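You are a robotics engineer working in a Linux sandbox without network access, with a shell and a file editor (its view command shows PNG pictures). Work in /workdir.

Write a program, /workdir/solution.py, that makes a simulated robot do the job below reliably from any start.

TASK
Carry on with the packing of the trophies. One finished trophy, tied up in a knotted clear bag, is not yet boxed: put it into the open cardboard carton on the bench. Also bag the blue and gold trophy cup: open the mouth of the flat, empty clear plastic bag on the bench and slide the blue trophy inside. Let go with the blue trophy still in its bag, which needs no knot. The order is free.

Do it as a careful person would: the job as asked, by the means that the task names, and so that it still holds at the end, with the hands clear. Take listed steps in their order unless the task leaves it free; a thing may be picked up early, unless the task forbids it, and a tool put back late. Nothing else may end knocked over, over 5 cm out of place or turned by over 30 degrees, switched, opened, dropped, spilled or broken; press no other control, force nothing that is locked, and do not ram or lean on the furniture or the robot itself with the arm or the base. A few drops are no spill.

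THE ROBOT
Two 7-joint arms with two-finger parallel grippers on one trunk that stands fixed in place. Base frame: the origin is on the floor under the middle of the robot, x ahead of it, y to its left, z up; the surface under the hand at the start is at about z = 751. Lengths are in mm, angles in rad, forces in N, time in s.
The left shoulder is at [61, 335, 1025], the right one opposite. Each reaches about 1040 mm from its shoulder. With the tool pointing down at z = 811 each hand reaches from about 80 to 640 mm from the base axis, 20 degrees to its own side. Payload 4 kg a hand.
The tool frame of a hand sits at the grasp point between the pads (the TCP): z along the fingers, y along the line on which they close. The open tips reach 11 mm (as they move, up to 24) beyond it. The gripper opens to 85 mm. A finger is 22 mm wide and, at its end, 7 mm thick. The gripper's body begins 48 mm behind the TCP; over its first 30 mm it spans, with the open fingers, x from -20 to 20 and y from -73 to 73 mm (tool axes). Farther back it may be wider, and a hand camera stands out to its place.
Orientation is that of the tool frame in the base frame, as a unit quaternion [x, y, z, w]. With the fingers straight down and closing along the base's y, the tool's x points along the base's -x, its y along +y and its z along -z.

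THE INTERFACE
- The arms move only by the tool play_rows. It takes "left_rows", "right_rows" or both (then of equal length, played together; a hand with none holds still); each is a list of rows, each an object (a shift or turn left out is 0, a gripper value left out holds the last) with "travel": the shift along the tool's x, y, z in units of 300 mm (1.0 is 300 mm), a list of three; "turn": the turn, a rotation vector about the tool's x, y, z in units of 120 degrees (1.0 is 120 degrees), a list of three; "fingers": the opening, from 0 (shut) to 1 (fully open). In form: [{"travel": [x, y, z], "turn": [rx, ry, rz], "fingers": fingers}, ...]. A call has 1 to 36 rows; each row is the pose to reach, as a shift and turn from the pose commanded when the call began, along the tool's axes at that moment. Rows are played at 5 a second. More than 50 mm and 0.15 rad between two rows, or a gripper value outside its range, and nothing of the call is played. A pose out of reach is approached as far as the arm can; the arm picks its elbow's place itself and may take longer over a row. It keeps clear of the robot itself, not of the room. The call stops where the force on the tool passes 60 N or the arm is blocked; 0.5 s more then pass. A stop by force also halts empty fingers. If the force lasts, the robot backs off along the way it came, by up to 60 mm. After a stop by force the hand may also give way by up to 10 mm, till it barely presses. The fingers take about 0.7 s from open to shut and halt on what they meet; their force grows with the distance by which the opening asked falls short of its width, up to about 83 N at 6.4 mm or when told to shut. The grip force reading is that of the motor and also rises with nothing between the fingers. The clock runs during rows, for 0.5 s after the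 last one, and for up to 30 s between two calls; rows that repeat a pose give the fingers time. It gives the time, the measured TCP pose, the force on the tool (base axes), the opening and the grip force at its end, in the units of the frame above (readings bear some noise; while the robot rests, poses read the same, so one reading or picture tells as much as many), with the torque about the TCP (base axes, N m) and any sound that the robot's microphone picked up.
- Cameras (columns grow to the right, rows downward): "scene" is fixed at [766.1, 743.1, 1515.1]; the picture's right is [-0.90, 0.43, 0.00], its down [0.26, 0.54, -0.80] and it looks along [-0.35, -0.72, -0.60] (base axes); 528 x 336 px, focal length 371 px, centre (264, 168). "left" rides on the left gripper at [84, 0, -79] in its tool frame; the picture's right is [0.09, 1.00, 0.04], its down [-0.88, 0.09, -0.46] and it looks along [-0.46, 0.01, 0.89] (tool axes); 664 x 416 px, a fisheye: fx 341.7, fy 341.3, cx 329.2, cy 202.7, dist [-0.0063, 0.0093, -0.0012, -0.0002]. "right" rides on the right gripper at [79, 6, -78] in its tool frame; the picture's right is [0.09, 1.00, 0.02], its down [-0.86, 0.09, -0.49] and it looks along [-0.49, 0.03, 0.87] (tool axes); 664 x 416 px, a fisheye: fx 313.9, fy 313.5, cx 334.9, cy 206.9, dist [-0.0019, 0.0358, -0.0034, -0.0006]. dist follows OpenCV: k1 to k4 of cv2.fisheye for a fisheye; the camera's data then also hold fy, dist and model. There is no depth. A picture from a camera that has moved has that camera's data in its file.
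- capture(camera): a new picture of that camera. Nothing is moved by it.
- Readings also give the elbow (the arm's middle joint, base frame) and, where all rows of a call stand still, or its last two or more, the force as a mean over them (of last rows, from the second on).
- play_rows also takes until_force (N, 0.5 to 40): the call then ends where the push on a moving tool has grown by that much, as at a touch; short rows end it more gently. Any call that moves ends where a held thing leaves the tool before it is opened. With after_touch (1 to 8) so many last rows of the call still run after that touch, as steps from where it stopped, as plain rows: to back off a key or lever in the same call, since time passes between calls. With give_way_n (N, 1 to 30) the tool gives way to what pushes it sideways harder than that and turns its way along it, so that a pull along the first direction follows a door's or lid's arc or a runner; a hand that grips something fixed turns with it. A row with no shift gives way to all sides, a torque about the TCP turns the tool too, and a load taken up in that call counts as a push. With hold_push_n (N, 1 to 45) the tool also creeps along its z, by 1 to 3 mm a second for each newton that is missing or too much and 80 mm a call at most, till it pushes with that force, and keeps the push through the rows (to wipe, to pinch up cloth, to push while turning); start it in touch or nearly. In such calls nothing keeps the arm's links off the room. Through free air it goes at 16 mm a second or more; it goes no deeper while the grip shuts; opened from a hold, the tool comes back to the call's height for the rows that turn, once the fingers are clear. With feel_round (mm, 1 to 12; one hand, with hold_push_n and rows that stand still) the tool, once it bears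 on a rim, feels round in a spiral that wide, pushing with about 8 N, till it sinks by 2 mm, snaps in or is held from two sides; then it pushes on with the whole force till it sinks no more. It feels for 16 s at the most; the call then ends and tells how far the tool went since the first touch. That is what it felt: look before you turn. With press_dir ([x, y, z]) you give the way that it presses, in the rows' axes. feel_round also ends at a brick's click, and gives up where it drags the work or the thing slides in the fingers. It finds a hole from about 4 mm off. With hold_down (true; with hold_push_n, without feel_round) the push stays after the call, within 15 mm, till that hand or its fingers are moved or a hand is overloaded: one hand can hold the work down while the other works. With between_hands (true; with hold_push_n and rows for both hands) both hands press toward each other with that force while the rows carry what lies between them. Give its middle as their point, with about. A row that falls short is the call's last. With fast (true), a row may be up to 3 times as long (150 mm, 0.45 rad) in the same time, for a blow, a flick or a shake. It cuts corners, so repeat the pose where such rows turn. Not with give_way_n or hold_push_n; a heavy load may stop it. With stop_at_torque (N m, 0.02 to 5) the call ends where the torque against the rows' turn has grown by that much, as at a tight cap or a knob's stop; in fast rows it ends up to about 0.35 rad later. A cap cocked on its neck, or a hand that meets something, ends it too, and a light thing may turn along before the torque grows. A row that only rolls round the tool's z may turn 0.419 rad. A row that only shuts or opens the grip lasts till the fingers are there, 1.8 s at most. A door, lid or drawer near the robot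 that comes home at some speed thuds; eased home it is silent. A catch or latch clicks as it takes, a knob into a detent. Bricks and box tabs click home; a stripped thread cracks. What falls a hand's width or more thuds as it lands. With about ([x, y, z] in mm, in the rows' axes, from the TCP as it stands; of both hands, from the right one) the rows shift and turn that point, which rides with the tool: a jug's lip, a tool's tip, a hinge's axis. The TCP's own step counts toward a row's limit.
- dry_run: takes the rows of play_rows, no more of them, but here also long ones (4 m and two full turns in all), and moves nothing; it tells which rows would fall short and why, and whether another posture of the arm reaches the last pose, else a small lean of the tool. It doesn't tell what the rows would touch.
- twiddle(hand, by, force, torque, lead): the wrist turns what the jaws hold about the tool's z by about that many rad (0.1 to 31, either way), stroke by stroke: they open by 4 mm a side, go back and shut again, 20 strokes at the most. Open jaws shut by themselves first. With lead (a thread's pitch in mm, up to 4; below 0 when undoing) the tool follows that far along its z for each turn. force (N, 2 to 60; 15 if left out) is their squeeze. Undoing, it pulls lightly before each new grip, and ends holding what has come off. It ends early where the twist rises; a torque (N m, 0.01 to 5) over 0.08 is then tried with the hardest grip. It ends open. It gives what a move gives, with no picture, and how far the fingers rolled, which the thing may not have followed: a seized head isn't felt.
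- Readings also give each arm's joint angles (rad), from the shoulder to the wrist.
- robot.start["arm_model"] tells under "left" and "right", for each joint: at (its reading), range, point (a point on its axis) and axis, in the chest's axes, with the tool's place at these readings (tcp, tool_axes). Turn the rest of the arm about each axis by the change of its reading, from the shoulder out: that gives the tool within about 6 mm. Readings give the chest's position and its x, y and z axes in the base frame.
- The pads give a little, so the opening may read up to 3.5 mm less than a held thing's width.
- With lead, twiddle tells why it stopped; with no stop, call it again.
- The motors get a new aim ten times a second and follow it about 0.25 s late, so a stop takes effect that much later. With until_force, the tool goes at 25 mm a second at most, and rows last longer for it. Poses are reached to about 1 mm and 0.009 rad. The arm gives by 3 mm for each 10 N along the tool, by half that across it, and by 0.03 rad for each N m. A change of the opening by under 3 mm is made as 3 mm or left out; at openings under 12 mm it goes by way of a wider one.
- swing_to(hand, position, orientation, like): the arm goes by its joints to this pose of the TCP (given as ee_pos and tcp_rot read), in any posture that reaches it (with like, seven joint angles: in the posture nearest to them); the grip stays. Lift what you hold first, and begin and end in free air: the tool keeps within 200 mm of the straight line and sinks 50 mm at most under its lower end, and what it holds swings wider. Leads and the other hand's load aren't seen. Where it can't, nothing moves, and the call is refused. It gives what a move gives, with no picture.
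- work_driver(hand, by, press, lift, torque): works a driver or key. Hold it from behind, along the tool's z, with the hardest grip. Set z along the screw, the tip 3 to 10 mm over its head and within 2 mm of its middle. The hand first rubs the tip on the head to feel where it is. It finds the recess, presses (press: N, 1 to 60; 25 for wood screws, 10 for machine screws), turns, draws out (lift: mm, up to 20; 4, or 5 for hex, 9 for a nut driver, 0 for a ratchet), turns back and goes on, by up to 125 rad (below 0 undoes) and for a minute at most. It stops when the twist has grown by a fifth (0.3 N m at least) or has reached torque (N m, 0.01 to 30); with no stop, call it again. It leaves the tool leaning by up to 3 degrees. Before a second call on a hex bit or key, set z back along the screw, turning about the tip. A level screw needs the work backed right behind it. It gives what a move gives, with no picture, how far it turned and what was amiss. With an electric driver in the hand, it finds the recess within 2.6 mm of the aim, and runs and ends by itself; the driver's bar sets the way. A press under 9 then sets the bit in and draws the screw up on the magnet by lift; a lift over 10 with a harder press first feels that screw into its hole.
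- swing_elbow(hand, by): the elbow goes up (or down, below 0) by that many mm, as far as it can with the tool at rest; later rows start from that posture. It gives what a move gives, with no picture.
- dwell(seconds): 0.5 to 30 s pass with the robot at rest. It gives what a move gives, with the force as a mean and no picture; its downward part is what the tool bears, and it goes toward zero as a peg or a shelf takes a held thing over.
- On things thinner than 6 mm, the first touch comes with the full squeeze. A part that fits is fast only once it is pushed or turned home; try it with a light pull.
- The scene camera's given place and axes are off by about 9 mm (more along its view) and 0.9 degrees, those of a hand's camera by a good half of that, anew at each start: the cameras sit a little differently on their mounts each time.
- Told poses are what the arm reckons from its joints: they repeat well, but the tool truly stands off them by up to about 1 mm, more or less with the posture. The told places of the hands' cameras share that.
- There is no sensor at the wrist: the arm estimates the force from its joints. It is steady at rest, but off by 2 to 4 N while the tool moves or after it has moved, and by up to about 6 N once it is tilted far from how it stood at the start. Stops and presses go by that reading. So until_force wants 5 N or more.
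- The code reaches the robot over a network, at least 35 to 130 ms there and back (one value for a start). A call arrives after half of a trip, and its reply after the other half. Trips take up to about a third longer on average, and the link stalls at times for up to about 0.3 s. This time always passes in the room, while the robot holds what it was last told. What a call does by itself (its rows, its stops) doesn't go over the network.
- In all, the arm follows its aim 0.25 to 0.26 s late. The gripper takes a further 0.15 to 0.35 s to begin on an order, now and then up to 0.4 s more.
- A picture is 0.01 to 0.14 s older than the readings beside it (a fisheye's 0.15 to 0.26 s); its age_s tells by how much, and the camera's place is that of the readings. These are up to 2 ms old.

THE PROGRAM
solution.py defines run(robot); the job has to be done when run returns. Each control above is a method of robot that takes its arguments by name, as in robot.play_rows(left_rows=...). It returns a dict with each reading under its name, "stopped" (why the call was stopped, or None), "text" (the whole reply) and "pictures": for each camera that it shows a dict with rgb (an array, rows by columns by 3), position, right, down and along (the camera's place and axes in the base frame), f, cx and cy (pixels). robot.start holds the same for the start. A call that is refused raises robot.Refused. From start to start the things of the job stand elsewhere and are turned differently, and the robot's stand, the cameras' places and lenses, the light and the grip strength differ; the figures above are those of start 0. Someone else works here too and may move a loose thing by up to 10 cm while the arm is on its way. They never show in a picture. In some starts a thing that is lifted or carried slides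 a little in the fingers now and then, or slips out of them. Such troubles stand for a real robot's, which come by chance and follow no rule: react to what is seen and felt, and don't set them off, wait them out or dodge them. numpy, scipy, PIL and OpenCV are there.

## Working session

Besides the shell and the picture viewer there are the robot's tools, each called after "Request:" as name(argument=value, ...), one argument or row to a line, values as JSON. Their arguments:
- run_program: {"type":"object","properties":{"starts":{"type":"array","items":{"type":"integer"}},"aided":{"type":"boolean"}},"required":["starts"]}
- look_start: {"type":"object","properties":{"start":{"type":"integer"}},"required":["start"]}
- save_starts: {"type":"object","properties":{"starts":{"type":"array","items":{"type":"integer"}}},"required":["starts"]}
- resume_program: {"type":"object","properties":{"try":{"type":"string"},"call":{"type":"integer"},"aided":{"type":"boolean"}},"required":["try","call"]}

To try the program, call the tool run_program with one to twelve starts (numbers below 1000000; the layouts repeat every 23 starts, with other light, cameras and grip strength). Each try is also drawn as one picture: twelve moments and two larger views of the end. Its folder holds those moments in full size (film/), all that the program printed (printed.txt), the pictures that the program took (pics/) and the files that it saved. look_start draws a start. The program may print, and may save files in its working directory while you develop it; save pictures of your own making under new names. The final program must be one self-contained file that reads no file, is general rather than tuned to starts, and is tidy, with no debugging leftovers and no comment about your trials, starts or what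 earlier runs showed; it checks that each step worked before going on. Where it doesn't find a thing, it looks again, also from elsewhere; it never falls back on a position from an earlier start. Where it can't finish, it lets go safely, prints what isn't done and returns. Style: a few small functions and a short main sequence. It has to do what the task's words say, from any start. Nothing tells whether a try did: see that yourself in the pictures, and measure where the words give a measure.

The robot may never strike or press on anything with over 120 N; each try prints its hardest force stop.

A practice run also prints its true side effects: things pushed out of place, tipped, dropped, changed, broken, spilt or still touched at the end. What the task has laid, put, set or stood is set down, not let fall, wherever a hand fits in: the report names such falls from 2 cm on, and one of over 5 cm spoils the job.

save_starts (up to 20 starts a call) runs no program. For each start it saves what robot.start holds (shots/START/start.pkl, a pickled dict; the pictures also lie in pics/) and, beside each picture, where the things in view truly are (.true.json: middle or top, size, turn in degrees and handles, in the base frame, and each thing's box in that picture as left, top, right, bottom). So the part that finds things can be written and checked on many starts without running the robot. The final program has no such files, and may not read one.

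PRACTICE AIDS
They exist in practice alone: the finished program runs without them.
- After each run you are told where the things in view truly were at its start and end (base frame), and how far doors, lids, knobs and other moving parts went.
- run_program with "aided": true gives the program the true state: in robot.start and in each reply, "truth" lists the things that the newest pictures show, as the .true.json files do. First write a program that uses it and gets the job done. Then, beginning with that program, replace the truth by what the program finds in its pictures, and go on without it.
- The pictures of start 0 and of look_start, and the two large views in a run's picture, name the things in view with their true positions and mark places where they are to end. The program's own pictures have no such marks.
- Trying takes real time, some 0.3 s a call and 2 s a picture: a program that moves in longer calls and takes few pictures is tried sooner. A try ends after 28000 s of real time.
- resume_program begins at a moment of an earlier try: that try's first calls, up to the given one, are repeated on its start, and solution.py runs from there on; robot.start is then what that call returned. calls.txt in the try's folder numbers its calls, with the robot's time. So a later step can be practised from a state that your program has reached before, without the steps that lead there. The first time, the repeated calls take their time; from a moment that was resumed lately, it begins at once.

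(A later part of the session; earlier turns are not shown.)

```bash
cd /workdir && ls && wc -l src/*.py && cat src/a_base.py src/b_view.py
```

```text
cmp.py
col.py
cz.py
dbg.py
dev.py
e1.py
e10.py
e11.py
e12.py
e13.py
e14.py
e15.py
e2.py
e3.py
e4.py
e5.py
e6.py
e7.py
e8.py
e9.py
ikfit.py
kin.py
lay.py
lib.py
pics
runs
sh.py
shelf.py
shots
solution.py
src
start0
t1.py
t10.py
t11.py
t12.py
t13.py
t14.py
t15.py
t16.py
t17.py
t18.py
t2.py
t3.py
t4.py
t5.py
t6.py
t7.py
t8.py
t8b.py
t9.py
tools.py
v
zoom.py
  213 src/a_base.py
  122 src/b_view.py
  171 src/c_find.py
  134 src/d_plan.py
   74 src/e_look.py
   60 src/f_pack.py
  109 src/g_bag.py
  883 total
"""Box the knotted trophy pack and slide the blue trophy into the flat bag.

Poses are 4 x 4 matrices in the base frame; lengths are in mm, angles in degrees, joints in rad.
The sizes of things are nominal ones and are multiplied by the measured scale of the workplace.
"""
import itertools
from types import SimpleNamespace

import cv2
import numpy as np
from scipy import ndimage, optimize
from scipy.spatial.distance import cdist
from scipy.spatial.transform import Rotation

X, Y, Z = np.eye(3)
HANDS = ('left', 'right')
FULL_OPENING = 85.


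class Setback(Exception):
    """A step did not work."""


# ---------------------------------------------------------------- geometry

def unit(v):
    return v / np.linalg.norm(v, axis=-1, keepdims=True)


def shift(*parts):
    """The pose, or stack of poses, for a shift given as a vector or as x, y and z."""
    vector = np.stack(np.broadcast_arrays(*parts), -1) if len(parts) > 1 else np.asarray(parts[0])
    pose = np.tile(np.eye(4), vector.shape[:-1] + (1, 1))
    pose[..., :3, 3] = vector
    return pose


def turn(axis, degrees, about=0 * Z):
    spin = np.radians(degrees)[..., None] * axis
    pose = shift(0 * spin)
    pose[..., :3, :3] = Rotation.from_rotvec(spin).as_matrix()
    return shift(about) @ pose @ shift(-about)


def inverse(pose):
    return np.linalg.inv(pose)


def place(pose):
    return pose[..., :3, 3]


def apply(pose, points):
    """Points (n, 3) given in a frame, or in each of many frames, as seen from the base."""
    return np.asarray(points, float) @ np.swapaxes(pose[..., :3, :3], -1, -2) + pose[..., None, :3, 3]


def heading(v):
    return np.degrees(np.arctan2(v[1], v[0]))


def pointing(at, yaw, pitch):
    """A frame whose z points along yaw and pitch degrees below level; its x (the camera's side) is on top."""
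    return shift(at) @ turn(Z, yaw) @ turn(Y, pitch - 90) @ turn(X, 180)


def leaning(at, camera, toward, degrees):
    """A tool that points down with its camera on the given side, then tipped to point toward a heading."""
    return shift(at) @ turn(turn(Z, toward)[:3, 1], -degrees) @ pointing(0 * Z, camera, 90)


def difference(a, b):
    """The shift and the rotation vector, in a's axes, that lead from pose a to pose b."""
    step = inverse(a) @ b
    return place(step), Rotation.from_matrix(step[..., :3, :3]).as_rotvec()


def between(a, b, count):
    """Evenly spaced poses after a, up to b; a and b may be stacks of poses."""
    travel, spin = difference(a, b)
    return [a @ shift(travel * part) @ turn(spin, np.degrees(part)) for part in np.arange(1, count + 1) / count]


def steps(a, b, length, angle):
    """How many steps of at most that length (mm) and angle (rad) lead from a to b."""
    travel, spin = (np.linalg.norm(v, axis=-1).max() for v in difference(a, b))
    return int(max(travel / length, spin / angle)) + 1


# ---------------------------------------------------------------- the robot

class Arm:
    """The kinematics of one arm, for many postures at once."""

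    def __init__(self, start, hand):
        model = start['arm_model'][hand]
        chest = shift(start['chest position'])
        chest[:3, :3] = np.transpose(start['chest axes'])
        self.zero, self.limits = np.array(model['at']), (np.array(model['range']) + [.08, -.08]).T
        self.limits[0, 3] = .3
        self.points, self.axes = apply(chest, model['point']), unit(np.array(model['axis']) @ chest[:3, :3].T)
        self.tool = shift(*apply(chest, [model['tcp']]))
        self.tool[:3, :3] = Rotation.from_quat(start[hand + '_tcp_rot']).as_matrix()
        self.shoulder = self.points[1]

    def forward(self, joints):
        """The tool's poses, a point on each joint's axis and those axes."""
        link, points, axes = shift(0 * joints[:, :3]), [], []
        for point, axis, angles in zip(self.points, self.axes, np.degrees(joints - self.zero).T):
            points.append(apply(link, [point])[:, 0])
            axes.append(link[:, :3, :3] @ axis)
            link = link @ turn(axis, angles, point)
        return link @ self.tool, np.stack(points, 1), np.stack(axes, 1)

    def follow(self, joints, goals, rounds=3):
        """The postures reached by the least joint motion, as the robot does it, and the mm they fall short."""
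        for remaining in range(rounds, -1, -1):
            tool, points, axes = self.forward(joints)
            spin = Rotation.from_matrix(goals[:, :3, :3] @ np.swapaxes(tool[:, :3, :3], 1, 2)).as_rotvec()
            error = np.hstack([(place(goals) - place(tool)) / 300, spin])
            if not remaining:
                return joints, 300 * np.linalg.norm(error, axis=1)
            effect = np.concatenate([np.cross(axes, place(tool)[:, None] - points) / 300, axes], 2)
            damped = np.swapaxes(effect, 1, 2) @ effect + 1e-3 * np.eye(6)
            step = (effect @ np.linalg.solve(damped, error[..., None]))[..., 0]
            step /= np.maximum(1, np.abs(step).max(1, keepdims=True) / .4)
            joints = np.clip(joints + step, *self.limits)

    def upright(self, goals):
        """The untwisted postures, elbow up, for many poses, and the mm they fall short."""
        (stretched,), (points,), (axes,) = self.forward(np.zeros((1, 7)))
        upper, fore, hand = np.linalg.norm(np.diff([*points[1::2], place(stretched)], axis=0), axis=1)
        x, y, z = (place(goals) - hand * goals[:, :3, 2] - self.shoulder).T
        bend = np.arccos(np.clip((x ** 2 + y ** 2 + z ** 2 - upper ** 2 - fore ** 2) / (2 * upper * fore), -1, .99))
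        swing = np.arctan2(y, x)
        bow = np.arctan2(np.hypot(x, y), z) - np.arctan2(fore * np.sin(bend), upper + fore * np.cos(bend))
        forearm = Rotation.from_euler('ZY', np.column_stack([swing, bow + bend]))
        wrist = forearm.inv() * Rotation.from_matrix(goals[:, :3, :3] @ stretched[:3, :3].T)
        joints = np.column_stack([swing, bow, 0 * bow, bend, wrist.as_euler('ZYZ')])
        return self.follow(joints * np.sign(axes.sum(1)), goals)


class Rig:
    """The robot's controls, in terms of poses."""

    def __init__(self, robot):
        self.robot, self.state = robot, robot.start
        self.arms = {hand: Arm(robot.start, hand) for hand in HANDS}
        self.mounts = {camera: np.zeros(6) for camera in HANDS + ('scene',)}
        self.held = dict.fromkeys(HANDS)

    def pose(self, hand):
        pose = shift(self.state[hand + '_ee_pos'])
        pose[:3, :3] = Rotation.from_quat(self.state[hand + '_tcp_rot']).as_matrix()
        return pose

    def joints(self, hand):
        return np.array(self.state[hand + '_joint angles'])

    def opening(self, hand):
        return self.state[hand + '_opening']

    def force(self, hand):
        return np.array(self.state[hand + '_ft_force'])

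    def look(self, *cameras):
        self.state = self.robot.dwell(seconds=.5)
        return [View(self.robot.capture(camera=camera)['pictures'][camera], camera, self) for camera in cameras]

    def try_move(self, ways, pace=45., opening=None, **options):
        """Take each hand through its list of poses, at most pace mm a row; tell whether they all arrived."""
        ends = {hand: [self.pose(hand)] + list(way) for hand, way in ways.items()}
        paths = {hand: [] for hand in ways}
        for leg in range(len(next(iter(ways.values())))):
            count = max(steps(*way[leg:leg + 2], pace, min(.135, .03 + pace / 400)) for way in ends.values())
            for hand, way in ends.items():
                paths[hand] += between(*way[leg:leg + 2], count)
        fingers = {} if opening is None else {'fingers': opening / FULL_OPENING}
        for first in range(0, len(next(iter(paths.values()))), 36):
            parts = {hand: np.array(path[first:first + 36]) for hand, path in paths.items()}
            rows = {hand + '_rows': [dict(travel=(travel / 300).tolist(), turn=(np.degrees(spin) / 120).tolist(), **fingers)
                                     for travel, spin in zip(*difference(self.pose(hand), part))]
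                    for hand, part in parts.items()}
            self.state = self.robot.play_rows(**rows, **options)
            if self.state['stopped'] or any(steps(self.pose(hand), part[-1], 8, .06) > 1 for hand, part in parts.items()):
                return False
        return True

    def move(self, hand, *way, **options):
        if not self.try_move({hand: way}, **options):
            raise Setback(f'the {hand} hand did not get there ({self.state["stopped"] or "out of reach"})')

    def grip(self, hand, opening, rows=2, **options):
        self.state = self.robot.play_rows(**{hand + '_rows': [{'fingers': opening / FULL_OPENING}] * rows}, **options)
        return self.opening(hand)

    def swing(self, hand, joints):
        """Go to a posture by the joints, in hops so short that the tool keeps to the way planned."""
        now = self.joints(hand)
        hops = np.linspace(now, joints, int(np.abs(joints - now).max() / .7 + 1.97))[1:]
        for hop, pose in zip(hops, self.arms[hand].forward(hops)[0]):
            self.state = self.robot.swing_to(hand=hand, position=place(pose).tolist(), like=hop.tolist(),
                                             orientation=Rotation.from_matrix(pose[:3, :3]).as_quat().tolist())
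            if self.state['stopped']:
                raise Setback(f'the {hand} arm was stopped ({self.state["stopped"]})')

    def untwist(self, hand):
        """Bring the arm into its upright posture while the tool stays where it is."""
        pose, arm, now = self.pose(hand)[None], self.arms[hand], self.joints(hand)
        change = arm.upright(pose)[0] - now
        hops = int(np.abs(change).max() / .6 + .65)
        for hop in range(1, hops + 1):
            self.swing(hand, arm.follow(now + change * hop / hops, pose, 8)[0][0])

# ---------------------------------------------------------------- pictures

def blur(image, sigma):
    return cv2.GaussianBlur(image, (0, 0), sigma)


def mounted(pose, error):
    """A camera's pose, corrected by a shift and a rotation vector in its own axes."""
    step = shift(error[:3])
    step[:3, :3] = cv2.Rodrigues(error[3:])[0]
    return pose @ step


class View:
    """One picture with its camera, and maps of it that hardly depend on the light's strength."""

    def __init__(self, picture, camera, rig):
        self.camera, self.mounts = camera, rig.mounts
        self.told = shift(picture['position'])
        self.told[:3, :3] = np.transpose([picture['right'], picture['down'], picture['along']])
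        self.focal = np.array([picture['f'], picture.get('fy', picture['f'])])
        self.centre = np.array([picture['cx'], picture['cy']]) - .5
        self.angles = np.linspace(0, 1.45, 600)
        self.radii = (self.angles * np.polyval([*picture['dist'][::-1], 1], self.angles ** 2)
                      if 'dist' in picture else np.tan(self.angles))
        self.rgb = np.ascontiguousarray(picture['rgb'], np.uint8)
        red, green, blue = np.moveaxis(np.log(blur(np.float32(self.rgb), .7) + 10), 2, 0)
        self.light = (red + green + blue) / 3
        self.usable = self.clear_of_gripper(rig) if camera in HANDS else np.ones(red.shape, bool)
        wood = (red > blue + .15) & (red > np.median(red)) | (red - blue == (red - blue).max())
        self.blueness, self.greenness = (tint - np.median(tint[wood]) for tint in (blue - green, green - red))
        self.blue = np.clip((self.blueness + self.greenness - .55) / .3, 0, 1) * np.clip((blue - red) / .25, 0, 1)
        self.gold = np.clip((-self.blueness - .15) / .2, 0, 1)

    @property
    def pose(self):
        return mounted(self.told, self.mounts[self.camera])

    def clear_of_gripper(self, rig):
        in_tool = inverse(rig.pose(self.camera)) @ self.told
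        rays = self.rays(np.dstack(np.indices(self.light.shape)[::-1])) @ in_tool[:3, :3].T
        reach = (in_tool[0, 3] - 5) / np.maximum(-rays[..., :1], 1e-3)
        _, across, along = np.moveaxis(place(in_tool) + rays * reach, 2, 0)
        beside = np.abs(across) - rig.opening(self.camera) / 2
        gripper = (along < np.interp(beside, [16, 27, 80], [42, 4, -40])) & ((beside > -8) | (along < -35))
        black = ndimage.binary_opening(self.rgb.max(2) < 4, iterations=2)
        return ~gripper & ~ndimage.binary_dilation(black, iterations=5)

    def rays(self, pixels):
        """Unit rays in the camera's axes."""
        flat = (pixels - self.centre) / self.focal
        radius = np.linalg.norm(flat, axis=-1, keepdims=True) + 1e-9
        angle = np.interp(radius, self.radii, self.angles)
        return np.concatenate([flat / radius * np.sin(angle), np.cos(angle)], -1)

    def pixels(self, points):
        pose = self.pose
        local = (points - place(pose)) @ pose[:3, :3]
        radius = np.linalg.norm(local[..., :2], axis=-1, keepdims=True) + 1e-9
        spread = np.interp(np.arctan2(radius, local[..., 2:]), self.angles, self.radii, right=9)
        return self.centre + self.focal * spread * local[..., :2] / radius

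    def at(self, image, points):
        """A map's values where the points appear; NaN where they can't be seen."""
        pixels = np.float32(self.pixels(points)).reshape(-1, points.shape[-2], 2)
        masked = np.where(self.usable, np.float32(image), np.float32('nan'))
        return cv2.remap(masked, pixels, None, cv2.INTER_LINEAR, borderValue=np.nan).reshape(points.shape[:-1])


def plane(frame, reach_x, reach_y, pitch):
    """A grid of points on a frame's xy plane, indexed [x, y]."""
    x, y = (np.arange(-int(reach / pitch), int(reach / pitch) + 1) * pitch for reach in (reach_x, reach_y))
    return place(frame) + x[:, None, None] * frame[:3, 0] + y[:, None] * frame[:3, 1]


def matched_rays(views):
    """For the features that two views share: the views' numbers and the two rays."""
    sift, features, pairs, rays = cv2.SIFT_create(contrastThreshold=.012), [], [], []
    for view in views:
        spots, codes = sift.detectAndCompute(cv2.cvtColor(view.rgb, cv2.COLOR_RGB2GRAY), np.uint8(view.usable))
        features.append((view.rays(np.array([spot.pt for spot in spots]) - .25), codes))
    for i, j in itertools.combinations(range(len(views)), 2):
        for best, second in cv2.BFMatcher().knnMatch(features[i][1], features[j][1], k=2):
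            if best.distance < .78 * second.distance:
                pairs.append((i, j))
                rays.append((features[i][0][best.queryIdx], features[j][0][best.trainIdx]))
    return np.array(pairs), np.array(rays)


def calibrate(rig, views):
    """Find how the cameras truly sit on their mounts: rays to the same feature must meet."""
    pairs, rays = matched_rays(views)
    usual = np.array([3.5, 3.5, 7, .006, .006, .006]) * [[1], [1], [1.7]]

    def misses(errors):
        rig.mounts.update(zip(rig.mounts, errors.reshape(3, 6) * usual))
        poses = np.array([view.pose for view in views])[pairs]
        a, b = np.einsum('nkij,nkj->kni', poses[..., :3, :3], rays)
        base = place(poses[:, 1]) - place(poses[:, 0])
        lever = np.linalg.norm(np.cross(base, a), axis=1) + np.linalg.norm(np.cross(base, b), axis=1) + 100
        return 450 * (np.cross(a, b) * base).sum(1) / lever

    errors = np.zeros(18)
    for tolerance in (6, 3, 1.5, 1, .7, .7):
        weights = 1 / (1 + (misses(errors) / tolerance) ** 2) / tolerance
        errors = optimize.least_squares(lambda e: np.r_[weights * misses(e), e], errors).x
    misses(errors)


def bench_height(views):
    """The height at which the grain of the bench lines up in all views."""
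    def agreement(height, pitch):
        grid = plane(shift(540, 0, height), 260, 420, pitch)
        tops = [view.at(blur(view.light, pitch / 3), grid) for view in views]
        grain = np.nan_to_num([np.tanh((top - blur(top, 2)) / .015) for top in tops])
        return (grain.sum(0) ** 2).sum() / (grain ** 2).sum()

    lowest = min(view.pose[2, 3] for view in views)
    rough = max(np.arange(lowest - 620, lowest - 220, 5), key=lambda height: agreement(height, 5))
    return max(rough + np.arange(-8, 8.1, .5), key=lambda height: agreement(height, 2))
```

```bash
cd /workdir && cat src/c_find.py src/d_plan.py
```

```text
# ---------------------------------------------------------------- finding things

BAG_LENGTH, BAG_WIDTH = 311., 160.


def lying(guesses, height):
    """Frames on the bench for rows of x, y and heading."""
    return shift(guesses[..., 0], guesses[..., 1], height) @ turn(Z, guesses[..., 2])


def every(*ranges):
    return np.array(list(itertools.product(*ranges)), float)


def search(score, guesses, spread, keep=48, rounds=9):
    """Refine the best guesses by ever smaller random steps; score gets the rows and how coarse they are (1 to 0)."""
    def rate(rows, coarse):
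        return np.concatenate([score(rows[i:i + 2000], coarse) for i in range(0, len(rows), 2000)])

    random, values = np.random.default_rng(0), rate(guesses, 1)
    for coarse in .68 ** np.arange(rounds):
        seeds = guesses[np.argsort(-values)[:max(3, int(keep * coarse))]]
        tries = seeds[:, None] + coarse * np.multiply(spread, random.normal(size=(len(seeds), 60, len(spread))))
        tries[:, 0] = seeds
        rated = rate(tries.reshape(-1, len(spread)), coarse).reshape(len(seeds), -1)
        guesses, values = tries[np.arange(len(seeds)), rated.argmax(1)], rated.max(1)
    return guesses[values.argmax()], values.max()


def carton_panels():
    """The corners of the carton's walls and open flaps, in its own frame."""
    for side, out, half, height, angle in ((270, 140, 145, 145, 140), (180, 145, 139, 142, 125),
                                           (90, 140, 145, 145, 96), (0, 145, 139, 142, 104)):
        foot, fold = np.array([out, 0, 0]), np.array([out, 0, height])
        tip = fold + 139 * turn(Y, angle)[:3, :3] @ -X
        for low, high in ((foot, fold), (fold, tip)):
            yield apply(turn(Z, side), [low - half * Y, low + half * Y, high + half * Y, high - half * Y])


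def edge_distances(view, bins):
    """For each of several directions, how far each pixel is from an edge that runs that way."""
    dx, dy = (cv2.Sobel(blur(view.light, 1), -1, *order) * 100 for order in ((1, 0), (0, 1)))
    edges = (cv2.Canny(np.int16(dx), np.int16(dy), 14, 36, L2gradient=True) > 0) & view.usable
    direction = np.arctan2(dx, -dy)
    return np.array([cv2.distanceTransform(np.uint8(~edges | (np.abs(np.sin(direction - angle)) > .26)), cv2.DIST_L2, 3)
                     for angle in np.arange(bins) * np.pi / bins])


def find_carton(views, height, scale):
    """The carton's frame and scale, from the edges of its walls and flaps, and how well they fit."""
    bins, panels = 12, np.array(list(carton_panels()))
    edges = np.concatenate([panels[:, [1, 2]], panels[:, [2, 3]], panels[1::2, [3, 0]], panels[::2, [0, 1]]])
    distances = [edge_distances(view, bins) for view in views]

    def score(guesses, coarse):
        marks = np.linspace(edges[:, 0], edges[:, 1], 5 if coarse == 1 else 9, axis=1)[:, 1:-1]
        points = apply(lying(guesses, height), marks.reshape(-1, 3) * guesses[:, 3, None, None])
        total = 0
        for view, distance in zip(views, distances):
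            pixels = view.pixels(points).reshape(len(guesses), *marks.shape[:2], 2)
            run = np.gradient(pixels, axis=2)
            direction = np.rint(np.arctan2(run[..., 1], run[..., 0]) * bins / np.pi).astype(int) % bins
            inside = np.clip(pixels, 0, np.subtract(view.usable.shape[::-1], 1))
            column, row = np.moveaxis(np.rint(inside).astype(int), 3, 0)
            seen = view.usable[row, column] & (inside == pixels).all(3)
            support = 1 / (1 + (distance[direction, row, column] / (1.5 + 9 * coarse)) ** 2)
            total += (seen * (support - .1 - .25 * coarse)).mean((1, 2))
        return total / len(views)

    guesses = every(range(420, 1080, 32), range(-820, -60, 32), range(0, 360, 8), [scale])
    best, fit = search(score, guesses, [16, 16, 4, .01])
    quarters = best + np.outer(range(0, 360, 90), [0, 0, 1, 0])
    best, fit = search(score, np.repeat(quarters, 4, 0), [10, 10, 3, .01])
    return lying(best, height), best[3], fit


# The ends of round things, from the tip inward: rows of (distance from the middle toward the foot, radius).
TROPHY_CUP = np.array([(-113, 28), (-106, 27.7), (-95, 27), (-84, 26.5), (-73, 26)])
TROPHY_FOOT = np.array([(113.5, 13.5), (110, 13.5), (100, 11), (93, 11)])
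PACK_TOP = np.array([(-119, 33), (-110, 33), (-85, 38.5), (-60, 40), (-35, 41), (-10, 37)])
PACK_FOOT = np.array([(119, 16.5), (110, 16.5), (90, 19), (65, 24.5), (40, 28), (15, 34)])


def axis_frame(frame, scale):
    """For a round thing that lies at a bench frame: the frame at its middle whose z runs toward its foot."""
    return frame @ pointing(26 * scale * Z, 0, 6)


def outline(view, axes, shape, grow):
    """For many poses of a round thing: points on the outline of one of its ends, pushed outward by grow."""
    along, radii = axes[:, None, :3, 2], shape[:, 1:]
    middles, outward = place(axes)[:, None] + shape[:, :1] * along, np.sign(shape[0, 0]) * along
    sight = unit(middles - place(view.pose))
    side = unit(np.cross(along, sight))
    bulge = np.cross(along, side) * np.sign((sight * outward).sum(2, keepdims=True))
    flanks = [(middles + sign * (radii + grow) * side)[:, 1:] for sign in (-1, 1)]
    tip = [(middles + radii * (part * side + np.sqrt(1 - part ** 2) * bulge) + grow * outward)[:, :1]
           for part in np.linspace(-.75, .75, 6)]
    return np.concatenate(flanks + tip, 1)


def contrast(view, image, axes, shape, margin):
    """By how much a map is higher just inside an outline than just outside it."""
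    inner, outer = (view.at(image, outline(view, axes, shape, grow)) for grow in (-margin, margin))
    return inner - outer


def along_axis(view, image, axes, first, last):
    return view.at(image, apply(axes, np.linspace(first, last, 8)[:, None] * Z))


def seen_mean(samples):
    """The mean of each row over all views; what could not be seen counts a little against it."""
    samples = np.hstack(samples)
    return np.nansum(samples, 1) / np.where(np.isnan(samples), .3, 1).sum(1)


def trophy_fit(views, axes, scale, coarse):
    cup, foot, stem = [], [], []
    for view in views:
        blue, gold = (blur(image, 1 + 4 * coarse) for image in (view.blue, view.gold))
        cup.append(contrast(view, blue, axes, TROPHY_CUP * scale, 2.5 + 12 * coarse))
        foot.append(contrast(view, gold, axes, TROPHY_FOOT * scale, 2.5 + 8 * coarse))
        stem.append(along_axis(view, gold - .3, axes, 0, 110 * scale))
    return .6 * seen_mean(cup) + .25 * seen_mean(foot) + (.1 + .3 * coarse) * seen_mean(stem)


def pack_fit(views, axes, scale, coarse):
    film, bare = [], []
    for view in views:
        milky, shiny = blur(view.greenness + .3 * view.blueness, 1 + 4 * coarse), blur(view.blue + view.gold, 4)
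        for end in (PACK_TOP * scale, PACK_FOOT * scale):
            film.append(np.tanh(contrast(view, milky, axes, end, 8 + 10 * coarse) / .04 - .7))
            bare += [view.at(shiny, outline(view, axes, end, grow)) for grow in (-20, 12)]
    return seen_mean(film) - 2 * np.maximum(seen_mean(bare) - .05, 0)


def find_round(fit, views, bench, near=None):
    """The axis frame of the trophy or the pack, lying on the bench outside the carton, and how well it fits."""
    def score(guesses, coarse):
        axes = axis_frame(lying(guesses, bench.height), bench.scale)
        moved = 0 if near is None else np.linalg.norm(apply(axes - near, [100 * Z, -100 * Z]), axis=2).max(1)
        return fit(views, axes, bench.scale, coarse) - np.interp(moved, [20, 100], [0, .1])

    guesses = every(range(200, 860, 22), range(-700, 700, 22), range(0, 360, 15))
    guesses = guesses[np.abs(apply(inverse(bench.carton), guesses)[:, :2]).max(1) > 165 * bench.scale]
    if near is not None:
        guesses = guesses[np.linalg.norm(guesses[:, :2] - near[:2, 3], axis=1) < 140]
    best, value = search(score, guesses, [9, 9, 6])
    return axis_frame(lying(best, bench.height), bench.scale), value


def find_bag(views, height, scale):
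    """The frame at the middle of the flat bag, with x from its mouth to its closed end, and how well it fits."""
    half = np.array([BAG_LENGTH, BAG_WIDTH, 0]) * scale / 2
    border = np.array([(x, y, 0) for x in (-1, 1) for y in (-.7, -.25, .25, .7)] +
                      [(x, y, 0) for y in (-1, 1) for x in np.linspace(-.85, .85, 7)])

    def score(guesses, coarse):
        inner, outer = (apply(lying(guesses, height + 2), border * half + np.fix(border) * sign * (6 + 14 * coarse))
                        for sign in (-1, 1))
        total = 0
        for view in views:
            film = blur((view.blueness + view.greenness) * (1 - view.blue), 2 + 4 * coarse)
            total += np.nan_to_num(np.tanh((view.at(film, inner) - view.at(film, outer)) / .2)).mean(1)
        return total / len(views)

    best, value = search(score, every(range(440, 1000, 22), range(-350, 450, 22), range(-48, 49, 8)), [9, 9, 3])
    return lying(best, height), value



# ---------------------------------------------------------------- keeping clear

LEAST_ROOM, AMPLE_ROOM = 8., 30.


def hand_balls(opening):
    """Balls (x, y, z, radius) in the tool frame that cover the gripper, its cameras and the wrist."""
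    gap = opening / 2
    finger = (gap + 3, 14 - .15 * opening, 11), (gap + 7, -12, 14), (.7 * gap + 17, -38, 18), (.3 * gap + 42, -65, 21)
    return np.array([(0, side * y, z, radius) for side in (-1, 1) for y, z, radius in finger] +
                    [(0, 0, -back, 40 + back / 50) for back in range(95, 280, 36)] +
                    [(78, 0, -92, 27), (58, -24, -165, 30), (58, 24, -165, 30)])


def posed(pose, balls):
    centres = apply(pose, balls[:, :3])
    return np.concatenate([centres, balls[:, 3:] + 0 * centres[..., :1]], -1)


def round_balls(axis, scale):
    """Balls that cover the trophy or the pack at an axis frame."""
    profile = (-88, 38), (-50, 47), (-10, 45), (30, 37), (70, 26), (104, 20)
    return posed(axis, scale * np.array([(4, 0, along, radius) for along, radius in profile]))


def arm_balls(arm, joints, opening):
    """The tool's poses and the balls that cover the whole arm, for many postures."""
    tool, points, axes = arm.forward(joints)
    shoulder, elbow, wrist = np.swapaxes(points[:, 1::2], 0, 1)
    centres = [*np.linspace(shoulder, elbow, 5)[1:], *np.linspace(elbow, wrist, 9)[1:-1],
               wrist - 18 * axes[:, 5], wrist + 18 * axes[:, 5]]
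    links = np.insert(np.stack(centres, 1), 3, [55, 55, 55, 68, 60, 54, 48, 44, 44, 44, 48, 42, 42], axis=2)
    return tool, np.concatenate([links, posed(tool, hand_balls(opening))], 1)


def obstacles(bench):
    """Boxes, as pose and half size: the robot's mast and columns, the shelf's zone and the carton's panels."""
    yield shift(-30, 0, 1000), (24, 24, 900)
    for side in (-1, 1):
        yield shift(60, 330 * side, 800), (48, 48, 160)
    yield bench.work @ shift(bench.scale * np.array([415, 0, 700])), bench.scale * np.array([300, 900, 190])
    for corners in carton_panels():
        first, second, _, last = apply(bench.carton, corners * bench.scale)
        pose, sides = shift((second + last) / 2), np.array([second - first, last - first])
        pose[:3, :3] = unit(np.vstack([sides, np.cross(*sides)])).T
        yield pose, (*np.linalg.norm(sides, axis=1) / 2, 2)


class Space:
    """The room that one arm has, with the thing that it holds, among the other things."""

    def __init__(self, rig, bench, hand, opening=None, handling=None):
        self.rig, self.bench, self.hand, self.arm = rig, bench, hand, rig.arms[hand]
        self.opening = rig.opening(hand) if opening is None else opening
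        self.boxes = [(inverse(pose), half) for pose, half in obstacles(bench)]
        other, = set(HANDS) - {hand}
        things = [axis for name, axis in bench.lying.items() if name not in (handling, 'bag')]
        if rig.held[other] is not None:
            things.append(rig.pose(other) @ rig.held[other])
        _, (balls,) = arm_balls(rig.arms[other], rig.joints(other)[None], rig.opening(other))
        self.balls = np.vstack([balls] + [round_balls(axis, bench.scale) for axis in things])

    def room(self, joints, held=None):
        """For many postures: the least gap to anything, and the height of the lowest part over the bench."""
        tool, balls = arm_balls(self.arm, joints, self.opening)
        gaps = [6 * ((balls[..., 2] - balls[..., 3]).min(1) - self.bench.height)]
        if held is not None:
            balls = np.concatenate([balls, round_balls(tool @ held, self.bench.scale)], 1)
        centres, radii = balls[..., :3].reshape(-1, 3), balls[..., 3]
        nearest = (cdist(centres, self.balls[:, :3]) - self.balls[:, 3]).min(1)
        for into_box, half in self.boxes:
            outside = np.maximum(np.abs(apply(into_box, centres)) - half, 0)
            nearest = np.minimum(nearest, np.sqrt(np.einsum('ij,ij->i', outside, outside)))
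        gaps.append((nearest.reshape(radii.shape) - radii).min(1))
        return np.minimum(*gaps), (balls[..., 2] - radii).min(1) - self.bench.height

    def trace(self, way, held=None, joints=None):
        """The gaps along many ways (a list of stacks of poses), below zero where out of reach, and the last postures."""
        joints, gaps = self.arm.upright(way[0])[0] if joints is None else joints, []
        for pose in [way[0]] + [pose for a, b in zip(way, way[1:]) for pose in between(a, b, steps(a, b, 40, .2))]:
            joints, short = self.arm.follow(joints, pose, 2)
            gaps.append(np.minimum(self.room(joints, held)[0], AMPLE_ROOM) - 5 * np.maximum(short - .5, 0))
        return np.array(gaps), joints

    def route(self, goal):
        """Postures that lead clear of everything from where the arm is to the upright posture for a pose."""
        now, ((end,), (short,)) = self.rig.joints(self.hand), self.arm.upright(goal[None])
        held = self.rig.held[self.hand]
        end_gaps, end_heights = self.room(np.array([now, end]), held)
        floor = min(*end_heights, 140 * self.bench.scale) - 2 * AMPLE_ROOM

        def postures(detours):
            return np.linspace(now, end, 4) + np.pad(detours.reshape(-1, 2, 7), ((0, 0), (1, 1), (0, 0)))

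        def gaps(detours):
            stops = postures(detours)
            joints = np.linspace(stops[:, :-1], stops[:, 1:], 12, endpoint=False, axis=2).reshape(-1, 7)
            gap, height = self.room(joints, held)
            beyond = np.abs(np.clip(stops, *self.arm.limits) - stops)[:, 1:-1].sum((1, 2))
            return np.minimum(gap, height - floor).reshape(len(detours), -1) - 1000 * beyond[:, None]

        def score(detours, _):
            lack = np.maximum(1.5 * AMPLE_ROOM - gaps(detours), 0)
            return -np.sqrt((lack ** 2).sum(1)) - 10 * np.linalg.norm(detours, axis=1)

        if short < 3 and gaps(np.zeros((1, 14))).min() >= min(1.5 * AMPLE_ROOM, end_gaps.min() - 1):
            return [end]
        best, _ = search(score, np.random.default_rng(0).normal(0, .3, (400, 14)), [.15] * 14, keep=8, rounds=6)
        if short >= 3 or gaps(best[None]).min() < min(LEAST_ROOM, end_gaps[0] - 1):
            raise Setback(f'the {self.hand} arm has no clear way')
        return postures(best)[0, 1:]


def choose(gaps, awkwardness, choices, spread):
    """The choice that keeps clear best without being awkward, or None if none keeps clear."""
    def score(rows, _):
        gap = gaps(rows)
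        return gap.min(0) + gap.mean(0) + 3 * np.minimum(gap.min(0) - 2 * LEAST_ROOM, 0) - (awkwardness(rows) ** 2).sum(1)

    best, _ = search(score, choices, spread, keep=24, rounds=8)
    note('choice', best.round(), gaps(best[None])[:, 0].round())
    return best if gaps(best[None]).min() > LEAST_ROOM else None


def travel(rig, bench, hand, goal):
    for joints in Space(rig, bench, hand).route(goal):
        rig.swing(hand, joints)


def park(rig, bench, hand):
    side = 1 if hand == 'left' else -1
    travel(rig, bench, hand, leaning([330, 520 * side, bench.height + 370], 180 + 20 * side, 0, 0))
```

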